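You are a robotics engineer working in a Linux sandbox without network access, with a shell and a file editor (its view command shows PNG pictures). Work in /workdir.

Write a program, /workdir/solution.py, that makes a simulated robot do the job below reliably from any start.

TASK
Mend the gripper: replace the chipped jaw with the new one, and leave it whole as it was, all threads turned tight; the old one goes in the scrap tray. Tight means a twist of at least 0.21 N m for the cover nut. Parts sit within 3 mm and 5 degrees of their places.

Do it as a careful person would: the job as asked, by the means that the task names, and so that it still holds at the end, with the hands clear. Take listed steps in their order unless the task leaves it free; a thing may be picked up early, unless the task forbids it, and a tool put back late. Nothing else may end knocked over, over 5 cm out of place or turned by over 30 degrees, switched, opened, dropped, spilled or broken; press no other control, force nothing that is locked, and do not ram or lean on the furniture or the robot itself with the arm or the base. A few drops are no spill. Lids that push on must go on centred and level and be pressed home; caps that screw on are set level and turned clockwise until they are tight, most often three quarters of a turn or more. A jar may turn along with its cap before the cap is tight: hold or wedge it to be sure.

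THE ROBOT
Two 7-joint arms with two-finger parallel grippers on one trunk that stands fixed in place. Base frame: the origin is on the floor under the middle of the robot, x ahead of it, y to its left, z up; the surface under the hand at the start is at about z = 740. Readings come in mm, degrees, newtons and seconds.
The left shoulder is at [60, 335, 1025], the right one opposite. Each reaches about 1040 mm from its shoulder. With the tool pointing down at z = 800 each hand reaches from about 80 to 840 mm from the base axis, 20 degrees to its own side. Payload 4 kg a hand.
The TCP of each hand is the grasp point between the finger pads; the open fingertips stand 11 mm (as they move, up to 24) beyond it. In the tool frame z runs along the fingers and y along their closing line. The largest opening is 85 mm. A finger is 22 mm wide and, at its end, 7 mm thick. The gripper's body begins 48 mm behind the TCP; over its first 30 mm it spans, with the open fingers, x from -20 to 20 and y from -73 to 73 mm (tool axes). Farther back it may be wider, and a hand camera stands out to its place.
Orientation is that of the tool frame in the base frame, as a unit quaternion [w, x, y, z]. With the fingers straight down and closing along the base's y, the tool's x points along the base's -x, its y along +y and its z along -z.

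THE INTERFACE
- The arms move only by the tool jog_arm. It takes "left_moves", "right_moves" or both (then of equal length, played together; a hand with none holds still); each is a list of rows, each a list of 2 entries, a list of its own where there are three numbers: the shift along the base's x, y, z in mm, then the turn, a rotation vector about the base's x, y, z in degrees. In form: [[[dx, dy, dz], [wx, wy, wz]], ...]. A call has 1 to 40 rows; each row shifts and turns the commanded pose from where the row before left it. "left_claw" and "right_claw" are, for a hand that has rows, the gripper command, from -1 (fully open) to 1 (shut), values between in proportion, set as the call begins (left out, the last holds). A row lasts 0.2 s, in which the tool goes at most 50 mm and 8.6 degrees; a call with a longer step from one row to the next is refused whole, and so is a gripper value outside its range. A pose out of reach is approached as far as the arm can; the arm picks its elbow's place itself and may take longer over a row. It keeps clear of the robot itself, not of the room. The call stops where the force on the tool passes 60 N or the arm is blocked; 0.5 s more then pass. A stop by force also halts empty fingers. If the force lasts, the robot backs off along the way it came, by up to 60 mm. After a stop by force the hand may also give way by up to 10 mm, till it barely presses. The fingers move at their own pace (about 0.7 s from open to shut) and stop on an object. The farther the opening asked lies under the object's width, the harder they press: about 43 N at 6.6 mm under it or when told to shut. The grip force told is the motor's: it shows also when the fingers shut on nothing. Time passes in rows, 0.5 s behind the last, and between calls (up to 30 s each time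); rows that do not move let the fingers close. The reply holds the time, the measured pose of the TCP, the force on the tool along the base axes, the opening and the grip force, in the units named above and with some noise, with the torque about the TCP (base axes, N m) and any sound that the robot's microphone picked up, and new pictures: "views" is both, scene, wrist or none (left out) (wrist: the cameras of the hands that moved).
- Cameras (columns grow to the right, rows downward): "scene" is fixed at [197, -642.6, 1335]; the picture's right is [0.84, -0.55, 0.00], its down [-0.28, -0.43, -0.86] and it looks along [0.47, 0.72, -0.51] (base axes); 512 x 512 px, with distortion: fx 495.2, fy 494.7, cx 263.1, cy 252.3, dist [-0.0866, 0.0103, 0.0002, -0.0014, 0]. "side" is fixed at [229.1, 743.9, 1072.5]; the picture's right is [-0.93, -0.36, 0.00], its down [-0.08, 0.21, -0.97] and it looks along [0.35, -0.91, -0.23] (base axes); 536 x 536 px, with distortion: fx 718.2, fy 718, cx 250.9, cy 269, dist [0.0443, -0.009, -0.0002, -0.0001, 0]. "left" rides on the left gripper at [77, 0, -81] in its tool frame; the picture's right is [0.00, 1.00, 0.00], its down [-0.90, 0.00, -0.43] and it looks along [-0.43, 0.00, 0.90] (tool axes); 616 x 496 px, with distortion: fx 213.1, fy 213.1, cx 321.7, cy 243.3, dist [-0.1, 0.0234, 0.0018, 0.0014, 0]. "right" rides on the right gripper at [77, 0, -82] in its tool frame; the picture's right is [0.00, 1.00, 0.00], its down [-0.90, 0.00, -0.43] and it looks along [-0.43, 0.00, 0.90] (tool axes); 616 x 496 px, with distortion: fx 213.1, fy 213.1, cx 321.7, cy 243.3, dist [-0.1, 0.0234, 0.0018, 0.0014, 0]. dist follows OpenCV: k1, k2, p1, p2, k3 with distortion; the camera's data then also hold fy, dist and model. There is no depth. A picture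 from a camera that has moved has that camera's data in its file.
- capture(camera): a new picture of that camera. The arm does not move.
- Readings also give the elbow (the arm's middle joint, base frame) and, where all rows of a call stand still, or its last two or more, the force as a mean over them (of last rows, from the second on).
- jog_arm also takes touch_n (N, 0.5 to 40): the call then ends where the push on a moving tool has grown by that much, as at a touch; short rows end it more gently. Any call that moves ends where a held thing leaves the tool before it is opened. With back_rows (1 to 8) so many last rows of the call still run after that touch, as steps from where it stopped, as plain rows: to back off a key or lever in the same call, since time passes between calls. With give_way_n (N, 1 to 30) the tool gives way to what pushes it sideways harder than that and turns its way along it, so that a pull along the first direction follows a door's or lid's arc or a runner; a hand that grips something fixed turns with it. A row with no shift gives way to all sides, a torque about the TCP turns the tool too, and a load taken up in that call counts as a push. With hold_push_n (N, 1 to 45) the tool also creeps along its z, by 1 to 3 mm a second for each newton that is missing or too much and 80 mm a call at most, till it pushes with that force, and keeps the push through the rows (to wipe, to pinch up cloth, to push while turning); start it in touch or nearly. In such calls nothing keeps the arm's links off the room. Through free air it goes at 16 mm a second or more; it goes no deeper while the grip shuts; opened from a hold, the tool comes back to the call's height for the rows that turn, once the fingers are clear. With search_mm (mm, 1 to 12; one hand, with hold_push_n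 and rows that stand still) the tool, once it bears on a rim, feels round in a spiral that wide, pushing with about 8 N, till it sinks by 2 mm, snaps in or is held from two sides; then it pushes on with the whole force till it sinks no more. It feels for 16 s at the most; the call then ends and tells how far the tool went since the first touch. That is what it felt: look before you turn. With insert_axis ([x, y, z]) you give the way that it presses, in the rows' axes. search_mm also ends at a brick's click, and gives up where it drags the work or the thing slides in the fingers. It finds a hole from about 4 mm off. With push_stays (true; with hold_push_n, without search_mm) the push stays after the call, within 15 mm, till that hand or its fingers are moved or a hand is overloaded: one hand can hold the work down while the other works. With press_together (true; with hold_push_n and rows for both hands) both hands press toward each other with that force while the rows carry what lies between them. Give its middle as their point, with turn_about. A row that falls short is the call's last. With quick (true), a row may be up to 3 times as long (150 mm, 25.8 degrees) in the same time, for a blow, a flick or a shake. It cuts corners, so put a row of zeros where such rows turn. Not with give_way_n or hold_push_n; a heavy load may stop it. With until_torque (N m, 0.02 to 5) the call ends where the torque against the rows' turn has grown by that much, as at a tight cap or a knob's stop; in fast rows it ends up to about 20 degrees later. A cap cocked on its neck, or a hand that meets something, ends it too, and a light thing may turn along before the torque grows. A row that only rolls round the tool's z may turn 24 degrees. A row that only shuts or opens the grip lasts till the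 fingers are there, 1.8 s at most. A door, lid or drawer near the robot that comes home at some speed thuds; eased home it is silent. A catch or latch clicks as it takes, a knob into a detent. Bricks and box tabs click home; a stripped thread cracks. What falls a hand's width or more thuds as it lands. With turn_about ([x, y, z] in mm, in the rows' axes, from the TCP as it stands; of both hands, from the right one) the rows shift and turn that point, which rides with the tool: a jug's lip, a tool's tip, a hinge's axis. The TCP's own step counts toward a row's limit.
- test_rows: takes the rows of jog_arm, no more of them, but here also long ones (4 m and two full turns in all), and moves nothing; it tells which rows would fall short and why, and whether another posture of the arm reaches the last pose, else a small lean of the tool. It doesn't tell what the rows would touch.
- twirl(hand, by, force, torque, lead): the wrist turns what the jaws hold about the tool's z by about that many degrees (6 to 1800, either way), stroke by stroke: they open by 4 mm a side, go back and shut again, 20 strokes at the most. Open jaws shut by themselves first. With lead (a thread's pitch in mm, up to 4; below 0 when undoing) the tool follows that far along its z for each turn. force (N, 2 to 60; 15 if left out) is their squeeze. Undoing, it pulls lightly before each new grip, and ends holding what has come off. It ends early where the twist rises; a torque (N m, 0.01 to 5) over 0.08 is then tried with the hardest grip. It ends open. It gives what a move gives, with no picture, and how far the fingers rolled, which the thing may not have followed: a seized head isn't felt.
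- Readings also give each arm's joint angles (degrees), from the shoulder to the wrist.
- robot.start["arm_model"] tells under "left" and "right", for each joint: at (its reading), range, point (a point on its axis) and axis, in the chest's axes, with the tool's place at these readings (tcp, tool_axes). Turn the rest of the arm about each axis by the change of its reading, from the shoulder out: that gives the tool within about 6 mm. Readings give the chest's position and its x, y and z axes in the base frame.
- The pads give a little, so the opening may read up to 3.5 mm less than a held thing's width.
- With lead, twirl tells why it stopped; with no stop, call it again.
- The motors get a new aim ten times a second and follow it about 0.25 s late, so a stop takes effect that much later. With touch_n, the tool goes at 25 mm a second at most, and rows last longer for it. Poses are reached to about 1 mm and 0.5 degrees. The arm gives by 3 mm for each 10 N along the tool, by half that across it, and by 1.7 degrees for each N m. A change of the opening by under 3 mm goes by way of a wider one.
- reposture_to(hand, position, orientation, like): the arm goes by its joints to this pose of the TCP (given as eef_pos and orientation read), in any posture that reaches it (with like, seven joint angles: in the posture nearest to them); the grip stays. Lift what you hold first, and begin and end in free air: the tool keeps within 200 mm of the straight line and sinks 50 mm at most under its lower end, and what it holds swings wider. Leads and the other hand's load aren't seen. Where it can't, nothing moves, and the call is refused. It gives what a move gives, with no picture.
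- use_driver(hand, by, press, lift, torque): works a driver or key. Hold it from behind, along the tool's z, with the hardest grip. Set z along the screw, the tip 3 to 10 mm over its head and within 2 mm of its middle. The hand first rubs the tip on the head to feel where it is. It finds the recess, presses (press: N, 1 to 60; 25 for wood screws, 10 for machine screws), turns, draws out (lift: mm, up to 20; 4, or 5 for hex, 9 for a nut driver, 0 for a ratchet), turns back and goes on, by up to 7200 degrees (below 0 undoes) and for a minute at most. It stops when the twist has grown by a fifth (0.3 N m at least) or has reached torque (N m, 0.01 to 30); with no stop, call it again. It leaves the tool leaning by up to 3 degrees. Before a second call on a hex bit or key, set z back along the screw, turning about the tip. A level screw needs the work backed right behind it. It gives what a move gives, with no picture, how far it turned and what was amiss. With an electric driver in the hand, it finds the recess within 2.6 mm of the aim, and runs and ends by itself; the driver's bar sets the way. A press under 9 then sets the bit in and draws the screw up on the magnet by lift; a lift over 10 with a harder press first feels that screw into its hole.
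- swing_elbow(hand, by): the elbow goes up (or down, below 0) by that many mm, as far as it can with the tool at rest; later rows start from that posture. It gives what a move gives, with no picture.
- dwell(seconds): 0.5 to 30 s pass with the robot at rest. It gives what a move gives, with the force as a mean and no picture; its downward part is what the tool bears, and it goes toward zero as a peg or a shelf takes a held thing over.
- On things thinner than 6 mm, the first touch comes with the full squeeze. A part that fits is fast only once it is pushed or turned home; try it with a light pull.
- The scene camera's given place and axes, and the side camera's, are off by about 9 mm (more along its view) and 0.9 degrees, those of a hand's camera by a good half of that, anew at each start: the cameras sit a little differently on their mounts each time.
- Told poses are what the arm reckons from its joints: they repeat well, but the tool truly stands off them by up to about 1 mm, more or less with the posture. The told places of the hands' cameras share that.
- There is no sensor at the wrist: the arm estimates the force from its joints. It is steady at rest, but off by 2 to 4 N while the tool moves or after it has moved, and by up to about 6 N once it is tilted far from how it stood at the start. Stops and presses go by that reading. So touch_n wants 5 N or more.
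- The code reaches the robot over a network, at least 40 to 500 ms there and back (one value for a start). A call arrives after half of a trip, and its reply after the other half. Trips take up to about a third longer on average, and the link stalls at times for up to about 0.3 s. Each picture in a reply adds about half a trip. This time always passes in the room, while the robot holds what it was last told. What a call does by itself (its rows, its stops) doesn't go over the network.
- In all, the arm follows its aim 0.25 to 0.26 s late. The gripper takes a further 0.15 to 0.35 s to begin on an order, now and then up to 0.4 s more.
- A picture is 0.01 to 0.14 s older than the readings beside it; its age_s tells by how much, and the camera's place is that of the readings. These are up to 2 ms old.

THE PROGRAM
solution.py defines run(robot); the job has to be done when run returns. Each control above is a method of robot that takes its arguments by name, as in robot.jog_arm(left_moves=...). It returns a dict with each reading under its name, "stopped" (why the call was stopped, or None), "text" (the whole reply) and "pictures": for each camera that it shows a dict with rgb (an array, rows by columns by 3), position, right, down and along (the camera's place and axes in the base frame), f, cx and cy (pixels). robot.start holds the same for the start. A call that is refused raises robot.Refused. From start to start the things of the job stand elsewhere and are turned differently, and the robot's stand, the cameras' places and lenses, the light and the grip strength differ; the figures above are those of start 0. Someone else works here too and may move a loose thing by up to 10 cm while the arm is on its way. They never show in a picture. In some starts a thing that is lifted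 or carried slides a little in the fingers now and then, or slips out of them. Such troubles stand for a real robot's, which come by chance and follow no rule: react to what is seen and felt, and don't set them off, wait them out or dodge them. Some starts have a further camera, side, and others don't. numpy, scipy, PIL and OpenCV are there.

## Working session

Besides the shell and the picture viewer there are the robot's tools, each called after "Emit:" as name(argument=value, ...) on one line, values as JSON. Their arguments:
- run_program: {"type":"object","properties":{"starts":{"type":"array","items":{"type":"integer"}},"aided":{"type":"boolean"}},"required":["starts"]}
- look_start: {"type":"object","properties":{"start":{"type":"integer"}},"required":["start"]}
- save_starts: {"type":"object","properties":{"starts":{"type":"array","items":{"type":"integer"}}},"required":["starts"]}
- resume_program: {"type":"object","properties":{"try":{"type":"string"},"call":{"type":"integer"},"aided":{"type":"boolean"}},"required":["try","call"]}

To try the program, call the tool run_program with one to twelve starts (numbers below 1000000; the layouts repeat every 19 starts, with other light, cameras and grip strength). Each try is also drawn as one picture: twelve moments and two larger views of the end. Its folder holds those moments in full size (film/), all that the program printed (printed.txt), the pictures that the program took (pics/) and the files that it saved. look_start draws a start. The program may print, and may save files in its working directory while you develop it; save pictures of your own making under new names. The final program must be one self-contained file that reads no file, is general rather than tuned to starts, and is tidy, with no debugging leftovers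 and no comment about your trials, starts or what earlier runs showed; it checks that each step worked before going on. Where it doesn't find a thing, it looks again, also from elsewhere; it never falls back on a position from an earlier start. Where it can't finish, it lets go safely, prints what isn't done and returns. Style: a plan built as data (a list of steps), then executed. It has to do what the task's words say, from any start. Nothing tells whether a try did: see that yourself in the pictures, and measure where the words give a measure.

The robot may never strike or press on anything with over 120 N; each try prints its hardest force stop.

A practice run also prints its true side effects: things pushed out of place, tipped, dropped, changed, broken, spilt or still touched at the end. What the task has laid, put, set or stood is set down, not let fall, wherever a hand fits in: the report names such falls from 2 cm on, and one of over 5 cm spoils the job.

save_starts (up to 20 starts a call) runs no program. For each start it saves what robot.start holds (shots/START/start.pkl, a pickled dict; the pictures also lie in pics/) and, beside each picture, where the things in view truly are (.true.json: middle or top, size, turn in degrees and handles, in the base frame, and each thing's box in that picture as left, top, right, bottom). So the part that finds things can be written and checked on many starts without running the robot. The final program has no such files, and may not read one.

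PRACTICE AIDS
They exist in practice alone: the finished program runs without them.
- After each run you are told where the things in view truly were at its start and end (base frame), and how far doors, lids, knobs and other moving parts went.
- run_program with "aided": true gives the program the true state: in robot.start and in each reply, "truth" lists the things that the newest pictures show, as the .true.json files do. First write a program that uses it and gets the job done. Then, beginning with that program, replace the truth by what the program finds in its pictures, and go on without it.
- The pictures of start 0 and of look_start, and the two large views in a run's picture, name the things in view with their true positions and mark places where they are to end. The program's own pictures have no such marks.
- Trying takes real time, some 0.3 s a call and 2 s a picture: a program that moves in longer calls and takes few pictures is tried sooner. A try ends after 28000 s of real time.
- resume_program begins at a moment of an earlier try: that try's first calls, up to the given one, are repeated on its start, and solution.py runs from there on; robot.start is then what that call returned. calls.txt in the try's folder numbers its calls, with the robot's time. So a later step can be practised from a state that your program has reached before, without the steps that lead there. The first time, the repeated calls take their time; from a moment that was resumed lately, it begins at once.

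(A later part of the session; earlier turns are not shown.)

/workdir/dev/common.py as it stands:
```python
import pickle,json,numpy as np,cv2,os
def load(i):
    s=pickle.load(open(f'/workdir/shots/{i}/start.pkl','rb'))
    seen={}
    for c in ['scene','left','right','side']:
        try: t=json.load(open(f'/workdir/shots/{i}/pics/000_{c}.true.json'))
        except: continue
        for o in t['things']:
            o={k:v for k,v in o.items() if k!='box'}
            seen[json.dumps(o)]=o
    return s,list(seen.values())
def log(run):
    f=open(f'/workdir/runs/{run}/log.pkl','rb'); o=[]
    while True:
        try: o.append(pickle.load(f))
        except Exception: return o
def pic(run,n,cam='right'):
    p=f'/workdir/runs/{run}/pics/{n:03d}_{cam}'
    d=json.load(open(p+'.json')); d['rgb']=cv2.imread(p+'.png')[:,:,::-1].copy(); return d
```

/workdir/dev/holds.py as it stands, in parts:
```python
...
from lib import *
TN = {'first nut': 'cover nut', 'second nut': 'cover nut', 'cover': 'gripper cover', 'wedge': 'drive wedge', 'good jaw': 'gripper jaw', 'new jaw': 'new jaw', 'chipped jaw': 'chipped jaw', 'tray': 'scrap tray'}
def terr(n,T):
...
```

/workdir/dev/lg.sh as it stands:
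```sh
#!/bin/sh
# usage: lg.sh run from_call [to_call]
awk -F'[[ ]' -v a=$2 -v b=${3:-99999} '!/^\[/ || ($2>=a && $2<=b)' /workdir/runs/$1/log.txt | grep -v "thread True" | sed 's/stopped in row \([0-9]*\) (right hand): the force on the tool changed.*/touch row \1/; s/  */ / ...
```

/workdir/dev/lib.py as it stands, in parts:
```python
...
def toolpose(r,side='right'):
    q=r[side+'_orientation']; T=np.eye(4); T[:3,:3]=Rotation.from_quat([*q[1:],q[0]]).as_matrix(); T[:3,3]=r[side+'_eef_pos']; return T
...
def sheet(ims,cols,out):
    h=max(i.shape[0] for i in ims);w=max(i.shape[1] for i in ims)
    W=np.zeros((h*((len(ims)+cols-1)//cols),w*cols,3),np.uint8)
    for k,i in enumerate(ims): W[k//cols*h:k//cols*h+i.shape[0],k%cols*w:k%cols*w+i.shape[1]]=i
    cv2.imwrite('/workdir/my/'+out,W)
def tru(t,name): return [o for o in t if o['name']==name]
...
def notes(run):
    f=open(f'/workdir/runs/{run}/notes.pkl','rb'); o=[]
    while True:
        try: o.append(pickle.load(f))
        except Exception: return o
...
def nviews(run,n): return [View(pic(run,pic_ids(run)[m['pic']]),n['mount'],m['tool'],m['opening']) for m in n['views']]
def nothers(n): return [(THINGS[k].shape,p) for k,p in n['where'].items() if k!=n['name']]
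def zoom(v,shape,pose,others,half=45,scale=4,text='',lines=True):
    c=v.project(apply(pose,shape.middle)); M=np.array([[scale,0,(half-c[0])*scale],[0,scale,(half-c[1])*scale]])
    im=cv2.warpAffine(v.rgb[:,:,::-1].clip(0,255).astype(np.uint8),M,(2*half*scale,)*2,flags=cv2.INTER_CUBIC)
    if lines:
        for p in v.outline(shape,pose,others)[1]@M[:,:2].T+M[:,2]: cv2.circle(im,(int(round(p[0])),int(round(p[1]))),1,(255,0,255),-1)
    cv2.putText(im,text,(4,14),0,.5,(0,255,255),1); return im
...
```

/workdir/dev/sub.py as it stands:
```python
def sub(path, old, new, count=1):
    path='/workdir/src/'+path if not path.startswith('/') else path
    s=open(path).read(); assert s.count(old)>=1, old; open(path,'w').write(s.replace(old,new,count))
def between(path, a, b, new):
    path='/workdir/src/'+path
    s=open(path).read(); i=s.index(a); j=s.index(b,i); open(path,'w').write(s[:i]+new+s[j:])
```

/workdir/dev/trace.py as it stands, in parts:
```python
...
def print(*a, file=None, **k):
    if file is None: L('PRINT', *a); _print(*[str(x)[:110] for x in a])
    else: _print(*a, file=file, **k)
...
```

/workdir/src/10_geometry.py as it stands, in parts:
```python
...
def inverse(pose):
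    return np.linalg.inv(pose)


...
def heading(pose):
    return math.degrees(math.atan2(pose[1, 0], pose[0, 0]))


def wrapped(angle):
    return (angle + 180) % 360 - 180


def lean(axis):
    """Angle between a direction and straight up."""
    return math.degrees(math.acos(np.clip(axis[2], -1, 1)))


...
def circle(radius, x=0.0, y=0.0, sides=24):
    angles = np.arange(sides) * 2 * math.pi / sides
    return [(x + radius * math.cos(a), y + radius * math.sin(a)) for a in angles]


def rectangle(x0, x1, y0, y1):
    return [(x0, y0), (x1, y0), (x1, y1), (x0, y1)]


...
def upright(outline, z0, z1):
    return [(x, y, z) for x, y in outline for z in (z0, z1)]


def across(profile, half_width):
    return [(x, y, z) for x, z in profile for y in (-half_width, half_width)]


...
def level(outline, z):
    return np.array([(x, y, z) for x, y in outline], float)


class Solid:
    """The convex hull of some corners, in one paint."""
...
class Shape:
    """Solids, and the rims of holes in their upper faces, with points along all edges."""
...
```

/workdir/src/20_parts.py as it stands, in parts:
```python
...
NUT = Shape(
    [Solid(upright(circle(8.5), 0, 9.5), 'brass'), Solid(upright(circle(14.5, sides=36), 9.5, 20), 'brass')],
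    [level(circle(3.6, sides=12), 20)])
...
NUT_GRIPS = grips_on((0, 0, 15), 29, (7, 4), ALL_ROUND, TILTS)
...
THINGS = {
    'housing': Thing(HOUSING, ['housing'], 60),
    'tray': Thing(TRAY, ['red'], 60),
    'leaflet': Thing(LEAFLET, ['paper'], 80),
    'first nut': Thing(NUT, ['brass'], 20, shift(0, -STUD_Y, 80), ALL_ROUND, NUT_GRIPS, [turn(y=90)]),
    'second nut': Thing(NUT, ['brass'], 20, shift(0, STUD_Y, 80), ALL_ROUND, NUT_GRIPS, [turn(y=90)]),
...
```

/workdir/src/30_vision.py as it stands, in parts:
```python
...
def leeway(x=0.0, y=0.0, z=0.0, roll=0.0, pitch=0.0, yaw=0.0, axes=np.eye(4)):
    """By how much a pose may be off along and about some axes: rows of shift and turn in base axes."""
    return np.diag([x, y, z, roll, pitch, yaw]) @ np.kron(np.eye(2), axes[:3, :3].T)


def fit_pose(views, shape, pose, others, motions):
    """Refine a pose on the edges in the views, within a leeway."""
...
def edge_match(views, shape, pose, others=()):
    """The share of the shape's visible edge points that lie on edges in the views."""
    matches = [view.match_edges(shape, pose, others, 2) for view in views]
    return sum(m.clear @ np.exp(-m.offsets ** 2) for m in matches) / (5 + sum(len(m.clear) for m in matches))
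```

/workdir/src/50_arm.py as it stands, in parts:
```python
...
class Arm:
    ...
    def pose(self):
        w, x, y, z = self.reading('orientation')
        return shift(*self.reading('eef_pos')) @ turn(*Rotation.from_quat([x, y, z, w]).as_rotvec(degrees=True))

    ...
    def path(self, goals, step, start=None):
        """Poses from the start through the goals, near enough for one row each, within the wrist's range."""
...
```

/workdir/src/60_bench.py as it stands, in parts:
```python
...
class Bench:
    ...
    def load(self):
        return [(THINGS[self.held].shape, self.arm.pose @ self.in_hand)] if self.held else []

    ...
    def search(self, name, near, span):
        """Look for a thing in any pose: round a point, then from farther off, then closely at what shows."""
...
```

```bash
cd /workdir && python - <<'E'
import sys; sys.path.insert(0,'dev')
from lib import *
L=log('011_start15')
for n,_,name,k,r in L[446:494]:
    if name=='jog_arm':
        m=np.array(k['right_moves']); print(n,len(m),m.sum(0).ravel().round(1),k.get('right_claw') and round(k['right_claw'],2),r['right_eef_pos'],np.round(r['right_joint angles']).astype(int),r['right_grip_width'],round(r['clock']),(r['stopped'] or '')[:30])
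E
```

```text
446 9 [  0.    0.1 -20.   -0.   -0.   -0. ] None [596.5, -50.3, 857.7] [ 17  53 -25  62  20  71 -10] 28.3 1108 stopped in row 9 (right hand):
447 6 [   0.     0.     0.    -3.5   -1.4 -116.5] None [596.5, -50.1, 857.5] [ 52  60  60  64 -49  81 -87] 28.3 1110 
448 1 [0. 0. 0. 0. 0. 0.] 0.13 [596.6, -50.0, 857.6] [ 51  60  59  64 -49  82 -86] 36.8 1112 
449 11 [  0.    0.    0.    6.9   2.8 229.9] None [596.9, -50.4, 857.8] [  7  60 -52  61  44  78  91] 36.8 1116 
450 2 [-0.5  0.6 -1.1  0.7 -1.7  0.1] None [595.3, -49.1, 856.0] [  6  59 -52  64  45  75  89] 36.8 1118 
451 1 [0. 0. 0. 0. 0. 0.] 1.0 [595.1, -49.5, 856.2] [  6  59 -52  64  45  75  90] 30.0 1119 
452 11 [   0.    -0.    -0.6    0.4   -0.1 -230. ] None [596.1, -51.4, 855.7] [ 54  62  65  67 -54  81 -84] 30.0 1123 
453 1 [0. 0. 0. 0. 0. 0.] 0.13 [596.1, -51.4, 855.7] [ 54  62  65  67 -53  81 -84] 36.8 1125 
454 11 [  0.    0.    0.   -0.4   0.1 229.9] None [596.4, -49.8, 855.9] [  4  62 -59  64  51  78  86] 36.8 1130 
455 2 [ 0.7 -0.6  0.6  0.   0.1 -0.1] None [596.2, -49.6, 855.5] [  5  62 -59  64  51  78  86] 36.8 1131 
456 1 [0. 0. 0. 0. 0. 0.] 1.0 [596.2, -50.4, 855.7] [  4  62 -59  64  51  78  87] 29.6 1132 
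457 11 [   0.    -0.    -0.6    0.1   -0.3 -230. ] None [596.0, -49.9, 855.2] [ 53  61  63  67 -52  80 -84] 29.2 1136 
458 1 [0. 0. 0. 0. 0. 0.] 0.13 [596.0, -49.9, 855.3] [ 53  61  63  67 -52  80 -84] 37.6 1138 
459 11 [  0.    0.    0.   -0.1   0.3 230.1] None [596.8, -49.5, 855.0] [  6  60 -54  64  46  75  88] 37.2 1142 
460 2 [-0.1 -0.   0.2  0.1  0.   0. ] None [596.8, -49.8, 854.7] [  6  60 -53  64  46  75  88] 37.2 1144 
461 1 [0. 0. 0. 0. 0. 0.] 1.0 [596.5, -50.7, 855.0] [  6  60 -53  64  46  75  89] 29.6 1145 
462 11 [   0.     0.    -0.6    0.2    0.2 -230. ] None [595.9, -51.3, 854.4] [ 53  60  60  67 -50  78 -86] 28.8 1150 
463 1 [0. 0. 0. 0. 0. 0.] 0.13 [595.9, -51.2, 854.5] [ 53  60  60  67 -49  78 -86] 36.8 1151 
464 11 [  0.    0.    0.   -0.2  -0.2 230.1] None [596.6, -50.2, 854.0] [  5  61 -56  65  48  76  88] 36.8 1156 
465 2 [-0.3  0.   0.2 -0.1  0.1  0. ] None [596.3, -49.8, 854.1] [  5  61 -56  65  48  76  88] 36.8 1157 
466 1 [0. 0. 0. 0. 0. 0.] 1.0 [595.9, -50.0, 854.2] [  6  61 -55  64  48  77  88] 30.0 1158 
467 11 [   0.     0.    -0.6    0.2    0.3 -230. ] None [596.0, -50.9, 853.6] [ 54  62  65  67 -53  80 -84] 30.0 1163 
468 1 [0. 0. 0. 0. 0. 0.] 0.13 [596.7, -49.9, 852.7] [ 54  62  64  67 -53  80 -83] 37.2 1165 
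469 11 [  0.    0.    0.   -0.2  -0.3 230. ] None [596.4, -49.9, 853.1] [  4  63 -61  65  53  78  86] 37.2 1169 
470 2 [-0.1  0.   0.1 -0.1  0.1  0. ] None [596.2, -49.8, 853.0] [  4  63 -61  64  52  78  86] 37.2 1170 
471 1 [0. 0. 0. 0. 0. 0.] 1.0 [595.8, -50.1, 853.0] [  4  63 -61  64  52  78  86] 29.2 1172 
472 11 [   0.     0.    -0.6    0.1    0.2 -230. ] None [595.9, -50.6, 851.9] [ 52  59  58  68 -48  77 -86] 28.8 1176 
473 1 [0. 0. 0. 0. 0. 0.] 0.13 [596.7, -50.3, 852.6] [ 52  59  58  68 -48  77 -86] 36.8 1178 
474 11 [  0.    0.    0.   -0.1  -0.2 230. ] None [596.2, -50.2, 852.1] [  4  64 -62  64  54  79  85] 36.8 1183 
475 2 [-0.   0.   0.2 -0.   0.   0. ] None [596.0, -49.9, 852.0] [  4  64 -62  64  54  79  85] 36.8 1185 
476 1 [0. 0. 0. 0. 0. 0.] 1.0 [595.9, -50.1, 852.1] [  4  64 -62  64  54  79  85] 29.6 1186 
477 11 [  -0.     0.    -0.6   -0.     0.2 -230. ] None [595.9, -50.6, 851.0] [ 54  61  63  68 -53  80 -84] 29.6 1190 
478 1 [0. 0. 0. 0. 0. 0.] 0.13 [595.7, -49.6, 851.2] [ 54  61  63  67 -53  80 -84] 37.2 1192 
479 11 [  0.    0.    0.    0.   -0.2 230. ] None [596.2, -50.1, 851.4] [  5  61 -56  65  48  76  88] 37.6 1196 
480 2 [-0.   0.   0.3 -0.1 -0.   0. ] None [595.9, -49.9, 851.1] [  5  61 -56  65  48  76  87] 37.6 1197 
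481 1 [0. 0. 0. 0. 0. 0.] 1.0 [595.8, -50.0, 851.1] [  5  61 -56  65  48  76  88] 29.6 1199 
482 11 [   0.    -0.    -0.6    0.1   -0.  -230. ] None [595.9, -50.8, 850.3] [ 54  61  63  68 -53  79 -84] 29.6 1203 
483 1 [0. 0. 0. 0. 0. 0.] 0.13 [595.6, -49.3, 850.5] [ 54  61  63  68 -53  79 -84] 37.2 1204 
484 11 [  0.    0.    0.   -0.1   0.  230. ] None [596.6, -49.6, 850.0] [  5  61 -56  64  48  76  88] 37.6 1208 
485 2 [0.  0.  0.3 0.  0.  0. ] None [596.6, -49.6, 850.3] [  5  61 -56  65  48  76  88] 37.6 1210 
486 1 [0. 0. 0. 0. 0. 0.] 1.0 [596.2, -50.4, 850.4] [  5  61 -55  64  48  76  88] 28.8 1211 
487 11 [   0.     0.    -0.6    0.1    0.1 -230. ] None [596.0, -50.3, 849.7] [ 54  61  63  68 -52  79 -84] 28.8 1215 
488 1 [0. 0. 0. 0. 0. 0.] 0.13 [596.0, -49.0, 850.1] [ 54  61  63  68 -52  79 -84] 36.3 1217 
489 11 [  0.    0.    0.   -0.1  -0.1 230. ] None [609.5, -63.3, 854.0] [23 50 -7 65  7 65 -8] 39.7 1220 stopped in row 7 (right hand):
490 17 [-13.5  13.6  -2.5  -0.5   1.7 120.9] None [607.0, -68.0, 849.4] [ 11  54 -32  66  28  66  82] 37.6 1224 
491 1 [0. 0. 0. 0. 0. 0.] 1.0 [611.2, -71.2, 848.1] [ 11  54 -32  65  28  67  83] 0.0 1226 
492 4 [-0.9 -0.3 42.   0.  -0.  -0. ] None [607.8, -65.8, 870.1] [ 11  53 -33  64  26  70  85] 0.0 1227 stopped in row 4 (right hand):
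493 5 [-12.1  15.9  39.5  -1.2   0.2  -7.9] -1.0 [595.2, -51.0, 908.5] [ 14  50 -31  60  24  76  76] 85.3 1229 
```

```bash
cd /workdir && dev/lg.sh 011_start2 366 395 | grep -v "likeness"; echo; dev/lg.sh 011_start3 353 372 | grep -v "likeness"; echo;  dev/lg.sh 011_start0 440 470 | grep -v "likeness"
```

```text
[366] WAY cover seat grip [-0. 0. 33.6] h150.0 l180.0 28 goal [ 589.2 -100.2 811.6] h-90.2 l0.0 [(0, 25), (0, 36)]
[372] hold was [ 0. -0. 33.6] h150.0 l180.0 ERR [-0.6 -0.7 -0.9] yaw 6.6 tilt 0 w 26.0
[372] hold now [-0. 0.1 33.3] h150.4 l179.2 ERR [-0.6 -0.9 -0.6] yaw 6.2 tilt 0
[376] hold was [-0. 0.1 33.3] h150.4 l179.2 ERR [-0.4 -0.5 -1. ] yaw 6.0 tilt 1 w 26.0
[376] hold now [-0.8 -0. 34.8] h151.5 l177.6 ERR [-0.5 -0.6 -2.5] yaw 4.9 tilt 1
[376] realign housing [ 589.5 -100. 739.6] h-90.2 l0.0
[378] jog_arm ['touch_n'] [589.3, -100.2, 898.5] F [-0.5, 1.6, 0.3] T [-0.29, 0.09, 0.1] w 26.0 | touch row 6
[379] jog_arm ['hold_push_n', 'search_mm', 'insert_axis'] [592.1, -105.1, 893.3] F [-1.0, 2.6, -1.3] T [-0.4, -0.09, 0.13] w 26.0 | it sank and bears again, or is held from two sides; the commanded po
[380] jog_arm ['hold_push_n', 'search_mm', 'insert_axis'] [592.9, -105.3, 892.5] F [-1.5, 0.4, 5.0] T [0.14, 0.07, 0.09] w 26.0 | None []
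[381] hold was [-0.8 -0. 34.8] h151.5 l177.6 ERR [-0.8 -0.2 -2.2] yaw 5.8 tilt 10 w 26.0
[381] hold now [-0.3 -0.1 34.4] h152.0 l179.1 ERR [-1. -0.4 -1.8] yaw 5.4 tilt 10
[381] LOWERED cover False [ 3.8 -2. 46.7]
[383] hold was [-0.3 -0.1 34.4] h152.0 l179.1 ERR [-1. -0.9 -1.8] yaw 5.4 tilt 9 w 26.0
[383] hold now [-0.2 -0.1 34.2] h152.1 l178.6 ERR [-1. -1. -1.7] yaw 5.3 tilt 9
[383] realign housing [ 589.6 -100. 739.6] h-90.2 l0.0
[385] jog_arm ['touch_n'] [590.3, -99.0, 898.6] F [-1.0, 1.7, 1.0] T [-0.31, -0.03, 0.14] w 25.6 | touch row 6
[386] jog_arm ['hold_push_n', 'search_mm', 'insert_axis'] [590.1, -97.9, 859.9] F [-1.1, 1.2, -1.3] T [-0.31, -0.09, 0.21] w 25.6 | it sank and bears again, or is held from two sides; the commanded po
[387] jog_arm ['hold_push_n', 'search_mm', 'insert_axis'] [589.7, -100.5, 844.2] F [-1.1, 0.7, -0.3] T [-0.13, -0.16, -0.02] w 26.0 | it sank and bears again, or is held from two sides; the commanded 
[387] LOWERED cover True [-0.3 -1.4 -1.6]
[393] LOCATED cover [ 589.6 -100.5 811.6] h-90.6 l0.0 ERR [-0.4 -0.5 -0.4] yaw -0.6 tilt 0

[353] hold was [ 0. -0. 33.6] h-30.0 l180.0 ERR [-0.5 0.1 -0.4] yaw -173.2 tilt 0 w 26.0
[353] hold now [-0.4 -0.1 31.8] h-29.6 l178.0 ERR [-0.5 0.1 1.4] yaw -173.5 tilt 0
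[357] hold was [-0.4 -0.1 31.8] h-29.6 l178.0 ERR [-0.6 0.5 0.8] yaw -174.1 tilt 2 w 26.0
[357] hold now [-0.2 -0.3 32.1] h-28.9 l177.9 ERR [-0.7 0.8 0.5] yaw -174.9 tilt 2
[357] realign housing [589.2 -49. 739.6] h-89.9 l0.0
[359] jog_arm ['touch_n'] [589.3, -49.8, 898.7] F [1.7, -0.7, -1.1] T [0.16, 0.61, 0.12] w 26.0 | touch row 5
[360] jog_arm ['hold_push_n', 'search_mm', 'insert_axis'] [585.0, -44.1, 891.6] F [0.4, -0.7, -1.6] T [0.14, 0.17, 0.06] w 26.0 | it sank and bears again, or is held from two sides; the commanded pose
[361] jog_arm ['hold_push_n', 'search_mm', 'insert_axis'] [583.9, -45.7, 891.3] F [2.1, 0.9, 4.7] T [-0.01, 0.19, 0.15] w 26.0 | None []
[362] hold was [-0.2 -0.3 32.1] h-28.9 l177.9 ERR [-1.1 0.4 0.3] yaw -173.3 tilt 11 w 26.0
[362] hold now [-1.1 -0.4 32.4] h-28.7 l173.7 ERR [-1.2 0.4 -0. ] yaw -173.7 tilt 11
[362] LOWERED cover False [-4.4 -1. 47.6]
[364] hold was [-1.1 -0.4 32.4] h-28.7 l173.7 ERR [-1. 0.5 -0.1] yaw -173.8 tilt 11 w 26.0
[364] hold now [-1.6 -0.8 34.7] h-28.2 l170.1 ERR [-1.1 0.6 -2.7] yaw -174.5 tilt 11
[364] realign housing [589.2 -49.3 739.6] h-89.9 l0.0
[366] jog_arm ['touch_n'] [588.2, -53.6, 901.0] F [0.7, -1.7, -3.0] T [0.39, 0.27, 0.13] w 26.0 | touch row 5
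[367] jog_arm ['hold_push_n', 'search_mm', 'insert_axis'] [589.5, -58.4, 885.1] F [0.5, -1.8, -0.3] T [0.3, 0.26, 0.04] w 26.0 | it sank and bears again, or is held from two sides; the commanded pose 
[368] jog_arm ['hold_push_n', 'search_mm', 'insert_axis'] [586.4, -54.7, 863.4] F [0.7, -1.1, -1.9] T [0.35, 0.22, 0.09] w 26.0 | it sank and bears again, or is held from two sides; the commanded pose
[369] jog_arm ['hold_push_n', 'search_mm', 'insert_axis'] [587.8, -53.4, 844.8] F [0.9, -1.2, -0.2] T [0.17, -0.06, 0.12] w 25.6 | it sank and bears again, or is held from two sides; the commanded pos
[369] LOWERED cover True [-0.9 -0.8 -1.4]

[440] hold was [ 0. 0. 31.6] h120.0 l180.0 ERR [ 0.3 0.5 -0.4] yaw -56.1 tilt 0 w 29.6
[440] hold now [ 0.1 -0.2 31.5] h120.0 l179.4 ERR [ 0.2 0.6 -0.3] yaw -56.1 tilt 0
[444] hold was [ 0.1 -0.2 31.5] h120.0 l179.4 ERR [ 0.9 0.6 -0.2] yaw -56.0 tilt 0 w 29.6
[444] hold now [-0.7 -0.3 30.1] h119.9 l176.4 ERR [0.8 0.7 1.2] yaw -55.9 tilt 0
[444] realign housing [589.8 -99.7 739.8] h-90.1 l0.0
[446] jog_arm ['touch_n'] [545.8, -100.4, 857.8] F [0.9, -0.2, 2.4] T [0.08, 0.02, 0.1] w 29.3 | touch row 8
[447] jog_arm ['hold_push_n', 'search_mm', 'insert_axis'] [546.8, -99.8, 857.6] F [-0.9, -0.3, 2.2] T [-0.17, -0.04, 0.01] w 28.5 | it sank and bears again, or is held from two sides; the commanded po
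[448] hold was [-0.7 -0.3 30.1] h119.9 l176.4 ERR [1.4 0.9 1.5] yaw -48.6 tilt 0 w 28.5
[448] hold now [-1. -0.4 29.2] h119.9 l174.3 ERR [1.4 1. 2.4] yaw -48.6 tilt 0
[448] LOWERED first nut False [1.1 0.4 2.6]
[449] jog_arm ['touch_n'] [546.8, -99.8, 857.6] F [0.0, 1.1, -1.0] T [-0.2, -0.04, 0.16] w 28.5 | touch row 4
[449] PRINT Setback: the arm stopped on its way (touch row 4
[450] jog_arm ['touch_n'] [546.7, -99.9, 858.1] F [-0.7, 1.5, -0.7] T [-0.27, 0.13, 0.11] w 28.5 | touch row 4
[451] jog_arm ['touch_n'] [546.7, -99.9, 858.1] F [-0.2, 1.4, 0.4] T [-0.25, 0.09, 0.11] w 28.5 | touch row 3
[457] LOCATED first nut [545.8 -99.7 825.7] h-90.1 l0.0 ERR [-0.2 0.3 -0.3] yaw -49.1 tilt 0
[458] WAY first nut seat grip [-0. 0. 31.6] h120.0 l180.0 29 goal [545.8 -99.6 825.8] h-90.1 l0.0 [(0, 4), (0, 4)]
[467] thread False 5.1 [-0.6, -0.1, -0.6] 29.6
[469] hold was [ 0. 0. 31.6] h120.0 l180.0 ERR [-0.3 0. -2.6] yaw -39.9 tilt 0 w 29.6
[469] hold now [-0.2 0.1 31.2] h120.0 l179.6 ERR [-0.2 -0. -2.2] yaw -39.9 tilt 0
```

```bash
cd /workdir && python - <<'E'
import sys; sys.path.insert(0,'dev')
from lib import *
for s in (10,11,13,14):
  L=log(f'011_start{s}')
  for i,(n,_,name,k,r) in enumerate(L):
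    if name=='twirl':
        p=L[i-1][4]; q=L[i-3][4]; print(s,n,'stop',(q['stopped'] or '')[:20],q['right_wrist_torque'],'h',round(heading(toolpose(p))),round(heading(toolpose(r))),'t',round(r['clock']-p['clock'],1),r['right_eef_pos'],r['right_grip_width'],r['stopped'][-70:])
print(r['text'] if name=='twirl' else [x[4]['text'] for x in L if x[2]=='twirl'][0][:400])
ims=[]
for run,ns in (('011_start10',(101,105,356,360)),('011_start4',(89,93)),('011_start0',(440,444,448)),('011_start3',(466,))):
    for n in notes(run):
        if n['n'] in ns and n['kind']=='hold':
            v=nviews(run,n)[0]; ims.append(zoom(v,NUT,v.hand[0][1]@inverse(NUT_GRIPS[12].pose),nothers(n),half=45,scale=4,text=run[9:]+' '+str(n['n'])))
print(NUT_GRIPS[12].pose)
sheet(ims,5,'a.png')
E
```

```text
10 411 stop stopped in row 11 (r [0.13, -0.02, -0.21] h 68 58 t 12.6 [633.7, -101.0, 851.6] 43.9 the twist at the wrist rose to the torque asked forTraceback (most recent call last):
  File "<stdin>", line 7, in <module>
TypeError: 'NoneType' object is not subscriptable
```

```bash
cd /workdir && python - <<'E'
import sys; sys.path.insert(0,'dev')
from lib import *
for s in (10,11,13,14,0,2,3,9,15,16):
  L=log(f'011_start{s}')
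  for i,(n,_,name,k,r) in enumerate(L):
    if name=='twirl':
        p=L[i-1][4]; q=L[i-3][4]; print(s,n,'stop',(q['stopped'] or '')[:20],q['right_wrist_torque'][2],'h',round(heading(toolpose(p))),round(heading(toolpose(r))),'t',round(r['clock']-p['clock'],1),r['right_eef_pos'],r['right_grip_width'],(r['stopped'] or r['text'][:90])[-90:])
ims=[]
for run,ns in (('011_start10',(101,105,356,360)),('011_start4',(89,93)),('011_start0',(440,444,448)),('011_start3',(466,))):
    for n in notes(run):
        if n['n'] in ns and n['kind']=='hold':
            v=nviews(run,n)[0]; ims.append(zoom(v,NUT,v.hand[0][1]@inverse(NUT_GRIPS[12].pose),nothers(n),half=45,scale=4,text=run[9:]+' '+str(n['n'])))
sheet(ims,5,'a.png')
E
```

```text
10 411 stop stopped in row 11 (r -0.21 h 68 58 t 12.6 [633.7, -101.0, 851.6] 43.9 the twist at the wrist rose to the torque asked for
10 487 stop stopped in row 3 (ri -0.55 h 72 -110 t 36.0 [546.6, -101.0, 854.7] 66.0 clock: 1121.0
left_eef_pos: [379.0, 500.3, 1099.3]
left_orientation: [-0.001, -0.624, 0.78
10 488 stop  -0.08 h -110 -111 t 12.8 [546.3, -99.9, 857.2] 43.9 the twist at the wrist rose to the torque asked for
11 434 stop stopped in row 3 (ri -0.17 h 57 29 t 14.4 [685.1, -200.2, 851.4] 44.8 the twist at the wrist rose to the torque asked for
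11 510 stop stopped in row 2 (ri -0.5 h 60 53 t 14.4 [596.6, -200.4, 851.4] 43.7 the twist at the wrist rose to the torque asked for
13 416 stop stopped in row 3 (ri -0.18 h 72 0 t 20.4 [635.2, -49.3, 851.5] 43.9 the twist at the wrist rose to the torque asked for
13 492 stop stopped in row 3 (ri -0.38 h 76 7 t 20.3 [545.5, -50.3, 852.8] 43.9 the twist at the wrist rose to the torque asked for
14 441 stop stopped in row 4 (ri -0.18 h 59 30 t 13.9 [633.9, -200.2, 850.0] 45.2 the twist at the wrist rose to the torque asked for
14 517 stop stopped in row 4 (ri -0.09 h 61 56 t 13.4 [547.1, -197.7, 851.8] 44.0 the twist at the wrist rose to the torque asked for
0 424 stop stopped in row 11 (r 0.29 h 68 63 t 12.8 [634.0, -100.1, 851.3] 44.1 the twist at the wrist rose to the torque asked for
0 524 stop stopped in row 11 (r 0.08 h 71 60 t 13.4 [546.3, -100.0, 850.6] 44.1 the twist at the wrist rose to the torque asked for
2 477 stop stopped in row 2 (ri -0.18 h 68 61 t 16.0 [634.1, -100.2, 851.3] 44.0 the twist at the wrist rose to the torque asked for
2 553 stop stopped in row 2 (ri -0.09 h 71 69 t 12.8 [545.1, -100.5, 852.3] 44.8 the twist at the wrist rose to the torque asked for
3 446 stop stopped in row 3 (ri -0.3 h 73 -2 t 28.6 [632.5, -49.7, 850.8] 44.1 the twist at the wrist rose to the torque asked for
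3 522 stop stopped in row 3 (ri -0.18 h 76 74 t 13.2 [545.1, -49.9, 852.8] 43.7 the twist at the wrist rose to the torque asked for
9 429 stop stopped in row 3 (ri -0.49 h 64 53 t 13.8 [635.1, -148.9, 853.0] 44.9 the twist at the wrist rose to the torque asked for
9 501 stop stopped in row 11 (r -0.16 h 67 57 t 12.7 [546.0, -149.8, 851.7] 43.9 the twist at the wrist rose to the torque asked for
15 411 stop stopped in row 2 (ri 0.03 h 70 53 t 13.3 [684.1, -50.2, 850.9] 44.7 the twist at the wrist rose to the torque asked for
15 622 stop stopped in row 3 (ri -0.79 h 74 65 t 13.0 [595.9, -51.1, 851.4] 44.1 the twist at the wrist rose to the torque asked for
16 510 stop stopped in row 2 (ri -0.2 h 72 -108 t 11.6 [634.7, -50.4, 850.9] 44.4 clock: 1168.1
left_eef_pos: [380.3, 500.1, 1099.7]
left_orientation: [0.001, -0.625, 0.781
16 511 stop  0.05 h -108 -115 t 12.6 [633.4, -51.6, 851.1] 44.0 the twist at the wrist rose to the torque asked for
16 587 stop stopped in row 2 (ri -0.02 h 75 40 t 14.8 [544.5, -51.5, 851.5] 44.8 the twist at the wrist rose to the torque asked for
```

View /workdir/my/a.png

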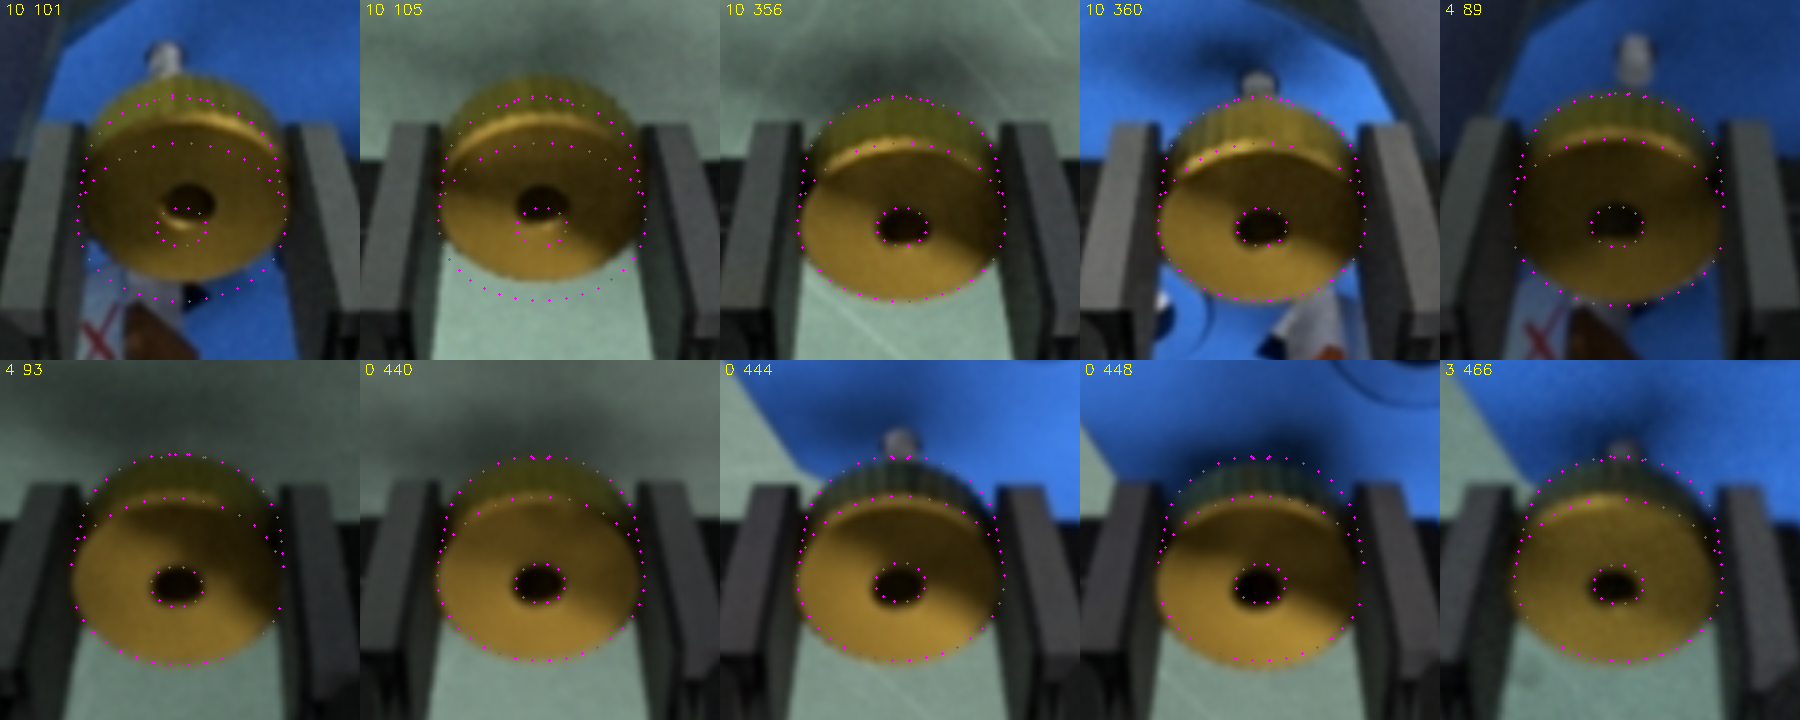

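```bash
cd /workdir && cat > dev/nutturn.py <<'E'
import sys; sys.path.insert(0,'/workdir/dev')
from holds import *
for d in sorted(glob.glob(f'/workdir/runs/{sys.argv[1]}_*')):
    run=os.path.basename(d); N=notes(run); L=log(run)
    for a,b in zip([n for n in N if n['kind']!='realign'],[n for n in N if n['kind']!='realign'][1:]):
        tw=[x for x in L[a['n']:b['n']] if x[2]=='twirl']
        if a['kind']=='hold' and tw:
            y=[min(tru(n['views'][-1]['truth'],'cover nut'),key=lambda o:np.linalg.norm(n['pose'][:3,3]-o['centre']))['yaw'] for n in (a,b)]
            rolls=0; prev=None
            for i in range(a['n'],tw[0][0]):
                k,r=L[i][3],L[i][4]
                if 'until_torque' in k: rolls+=(heading(toolpose(L[i-1][4]))-heading(toolpose(r))+20)%360-20
            print(run,a['name'],y,'past',round(wrapped(y[0]-y[1])),'own',round(rolls-2160),'twirl',[round(wrapped(heading(toolpose(L[x[0]-1][4]))-heading(toolpose(x[4]))-90)+90) for x in tw],'grip',L[tw[0][0]-3][4]['right_grip_force'],[x[4].get('heard') for x in tw])
E
python dev/nutturn.py 011; cat dev/tight.py; ls runs/00[5-7]_start13/; grep -h -i "torque\|crack" runs/00[4-7]_start13/printed.txt | head -30 | cut -c1-220
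```

```text
011_start0 second nut [-43.0, -82.0] past 39 own 36 twirl [5] grip 43.2 [None]
011_start0 first nut [-50.0, -85.0] past 35 own 32 twirl [11] grip 42.7 [None]
011_start10 second nut [-51.0, -87.0] past 36 own 33 twirl [10] grip 43.7 [None]
011_start10 first nut [-64.0, -109.0] past 45 own 56 twirl [182, 1] grip 43.3 [None, None]
011_start11 second nut [-72.0, -113.0] past 41 own 43 twirl [28] grip 36.1 [None]
011_start11 first nut [-44.0, -82.0] past 38 own 71 twirl [7] grip 36.5 [None]
011_start13 second nut [-66.0, -106.0] past 40 own 63 twirl [71] grip 32.5 [None]
011_start13 first nut [-62.0, -100.0] past 38 own 54 twirl [69] grip 32.7 [None]
011_start14 second nut [-76.0, -112.0] past 36 own 73 twirl [29] grip 33.2 [None]
011_start14 first nut [-48.0, -87.0] past 39 own 83 twirl [5] grip 33.6 [None]
011_start15 second nut [-52.0, -91.0] past 39 own 41 twirl [17] grip 37.7 [None]
011_start15 first nut [-43.0, -79.0] past 36 own 66 twirl [10] grip 37.2 [None]
011_start16 second nut [-73.0, -114.0] past 41 own 59 twirl [180, 7] grip 35.0 [None, None]
011_start16 first nut [-70.0, -103.0] past 33 own 27 twirl [35] grip 35.1 [None]
011_start2 second nut [-42.0, -83.0] past 41 own 62 twirl [7] grip 41.7 [None]
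011_start2 first nut [-72.0, -110.0] past 38 own 55 twirl [2] grip 41.5 [None]
011_start3 second nut [-67.0, -109.0] past 42 own 55 twirl [74] grip 40.6 [None]
011_start3 first nut [-64.0, -105.0] past 41 own 61 twirl [2] grip 41.2 [None]
011_start9 second nut [-93.0, -128.0] past 35 own 57 twirl [11] grip 35.8 [None]
011_start9 first nut [-51.0, -88.0] past 37 own 28 twirl [10] grip 36.8 [None]
import sys,re
for r in sys.argv[1:]:
    L=open(r+'/log.txt').read().split('\n'); o=[]
    for l in L:
        t=l.split(' ')[0]
        if t in('in','step','twirl','pull','open'):
            m=re.search(r'F \[(.*)\] Tz (\S+) w (\S+) (.*)',l); F=m[1].split()
            o.append(f"{t[0]}{m[2]}"+(f"/z{F[2]}" if t in('pull','in') else '')+('' if m[4]=='None' else '!'+(m[4] if t=='twirl' else m[4][15:17])))
        if l.startswith('LOOK nut_tight') or l.startswith('LOOK nut_done'):
            o.append(str(re.findall(r"'cover nut', \[\S+ \S+ (83\d).0\], (\S+)\.0",l)).replace("'","")+('\n' if 'done' in l else ''))
        if 'rolled' in l: o.append(re.search('rolled.*strokes: \d+',l)[0])
    print(r,' '.join(o))
runs/005_start13/:
boss.pkl
boss_held.pkl
calls.txt
cover_parked.pkl
cover_up.pkl
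film
film.png
g0.pkl
g1.pkl
g2.pkl
g3.pkl
g4.pkl
g5.pkl
g6.pkl
g7.pkl
nonuts.pkl
nut_at.pkl
pics
printed.txt
solution.py

runs/006_start13/:
calls.txt
cover_above.pkl
cover_on.pkl
film
film.png
new_above.pkl
new_at.pkl
new_grip.pkl
new_in.pkl
new_over.pkl
new_up.pkl
nut_above.pkl
nut_held.pkl
old_at.pkl
old_grip.pkl
old_set.pkl
pics
printed.txt
solution.py
wedge_above.pkl
wedge_at.pkl
wedge_grip.pkl
wedge_over.pkl
wedge_parked.pkl
wedge_up.pkl

runs/007_start13/:
calls.txt
film
film.png
pics
printed.txt
solution.py
left_wrist_torque: [-0.31, -0.54, -0.03]
right_wrist_torque: [0.12, -0.14, -0.14]
left_wrist_torque: [-0.05, -0.48, 0.09]
right_wrist_torque: [0.01, -0.37, -0.07]
left_wrist_torque: [-0.18, -0.69, -0.06]
right_wrist_torque: [0.16, -0.07, -0.17]
```

```bash
cd /workdir
cat > dev/holdset.py <<'E'
import sys; sys.path.insert(0,'/workdir/dev')
from holds import *
def holdset(pref='011'):
    out=[]
    for d in sorted(glob.glob(f'/workdir/runs/{pref}_*')):
        run=os.path.basename(d); L=log(run)
        W={int(l[1:].split()[0]):l for l in open(d+'/log.txt') if ' WAY ' in l}
        for n in notes(run):
            if n['kind']=='hold' and n['n']<700:
                l=W[max(k for k in W if k<n['n'])]
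                if ' open grip' in l: continue
                m=re.search(r'grip \[(.*?)\] h(\S+) l(\S+)',l); p=np.array(m[1].split(),float)
                g=min(THINGS[n['name']].grips,key=lambda g:np.linalg.norm(g.pose[:3,3]-p)+abs(wrapped(heading(g.pose)-float(m[2])))+abs(lean(g.pose[:3,2])-float(m[3])))
                n['run']=run; n['nominal']=n['views'][0]['tool']@inverse(g.pose); out.append(n)
    return out
if __name__=='__main__': pickle.dump(holdset(),open('/workdir/dev/holdset.pkl','wb'))
E
python dev/holdset.py && python - <<'E'
import sys; sys.path.insert(0,'/workdir/dev')
from holds import *
H=pickle.load(open('/workdir/dev/holdset.pkl','rb')); ims=[]
want=[('6',366),('16',244),('9',248),('9',287),('9',283),('10',260),('10',287),('13',287),('10',337),('16',308)]
for r,k in want:
    n=[n for n in H if n['run'][9:]==r and n['n']==k][0]; v=nviews(n['run'],n)[0]
    big='cover' in n['name']
    ims.append(zoom(v,THINGS[n['name']].shape,n['nominal'],nothers(n),half=180 if big else 60,scale=1 if big else 3,text=f'{r} {k}'))
sheet(ims,5,'a.png')
E
```

```text
(no output)
```

View /workdir/my/a.png

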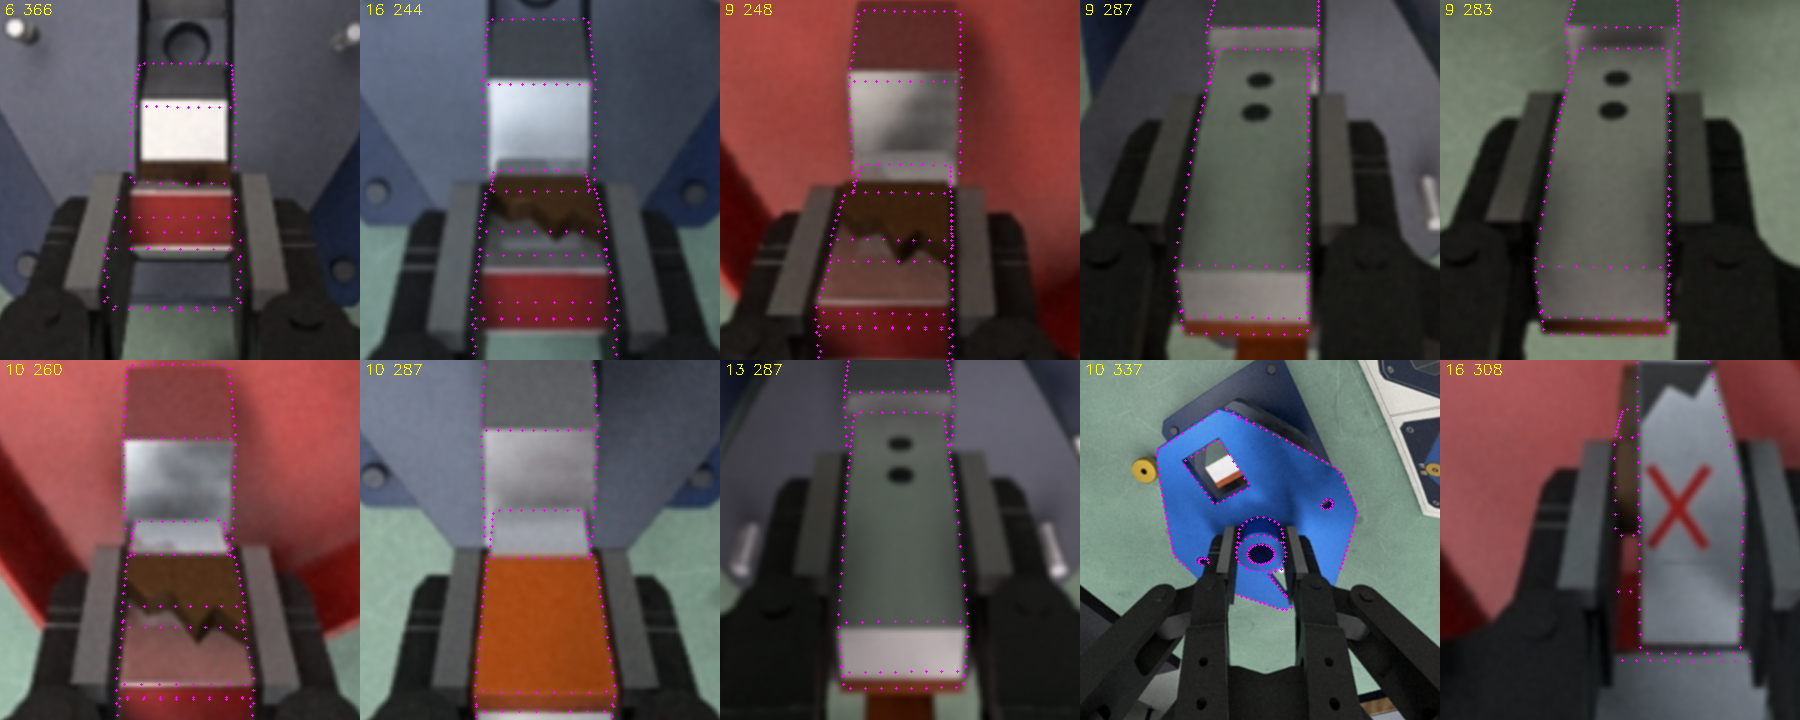

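```bash
cd /workdir && cat > dev/fitshape.py <<'E'
import sys; sys.path.insert(0,'/workdir/dev')
from holds import *
H=pickle.load(open('/workdir/dev/holdset.pkl','rb'))
which=sys.argv[1]
if which=='nut':
    sel=lambda n:'nut' in n['name'] and n['n']>340 and n['run']!='011_start4'
    def mk(p):
        r,ct,cb,z0,rn,rh,top=p
        return Shape([Solid(upright(circle(rn),0,z0),'brass'),Solid([*level(circle(r-cb,sides=36),z0),*upright(circle(r,sides=36),z0+cb,top-ct),*level(circle(r-ct,sides=36),top)],'brass')],[level(circle(rh,sides=12),top)])
    p=np.array([14.7,1,1,9.8,8.5,3.6,20]); steps=[.3,.4,.4,.5,1,.3,0]
else:
    sel=lambda n:n['name'] in('new jaw','good jaw') and n['run']!='011_start9'
    def mk(p):
        hb,hu,xb,xs,x1,z1,x2,x0,zp,hp,xo=p
        return Shape([Solid(across([(-xb,0),(xo,0),(xo,20),(-xs,20)],hb),'steel'),Solid(across([(x0,20),(x1,20),(x1,z1),(x2,74),(x0,74)],hu),'steel'),Solid(across(rectangle(0,x0,zp,74),hp),'orange')])
    p=np.array([12,9.9,27,15.2,21.9,50.5,15.4,4,42.6,9.9,27]); steps=[.3,.3,.6,.4,.3,3,.4,.4,.6,.3,.4]
sets=[(nviews(n['run'],n),n['nominal'],nothers(n)) for n in [n for n in H if sel(n)][::3 if which=='nut' else 2]]
for d in sorted(glob.glob('/workdir/runs/011_*')):
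    run=os.path.basename(d); N=[n for n in notes(run) if n['kind']=='locate' and sel({**n,'run':run,'n':999})]
    for n in N[:1]: sets.append((nviews(run,n),n['pose'],nothers(n)))
print(len(sets))
def score(p):
    S=mk(p); return np.mean([edge_match(V,S,fit_pose(V,S,T,o,leeway(.5,.5,.2,yaw=.5)),o) for V,T,o in sets])
best=score(p);print(best)
for it in range(2):
  for i,st in enumerate(steps):
    for s in (-1,1):
        while st:
            q=p.copy(); q[i]+=s*st/(it+1)
            if q[i]<=0.01: break
            sc=score(q)
            if sc>best: best,p=sc,q
            else: break
  print(p,round(best,4),flush=True)
E
(OMP_NUM_THREADS=1 python dev/fitshape.py nut > my/nut.txt &  OMP_NUM_THREADS=1 python dev/fitshape.py jaw > my/jaw.txt; wait); cat my/nut.txt my/jaw.txt
```

```text
27
0.5787977638447013
[15.   0.6  0.6  9.8  8.5  3.6 20. ] 0.66
[15.   0.8  0.2  9.8  9.   3.6 20. ] 0.6638
21
0.6670775226614628
[11.7  9.6 27.  15.2 22.2 50.5 15.4  4.  42.   9.9 27.4] 0.6852
[11.7   9.75 27.   15.2  22.2  49.   15.2   3.8  42.3  10.05 27.4 ] 0.6983
```

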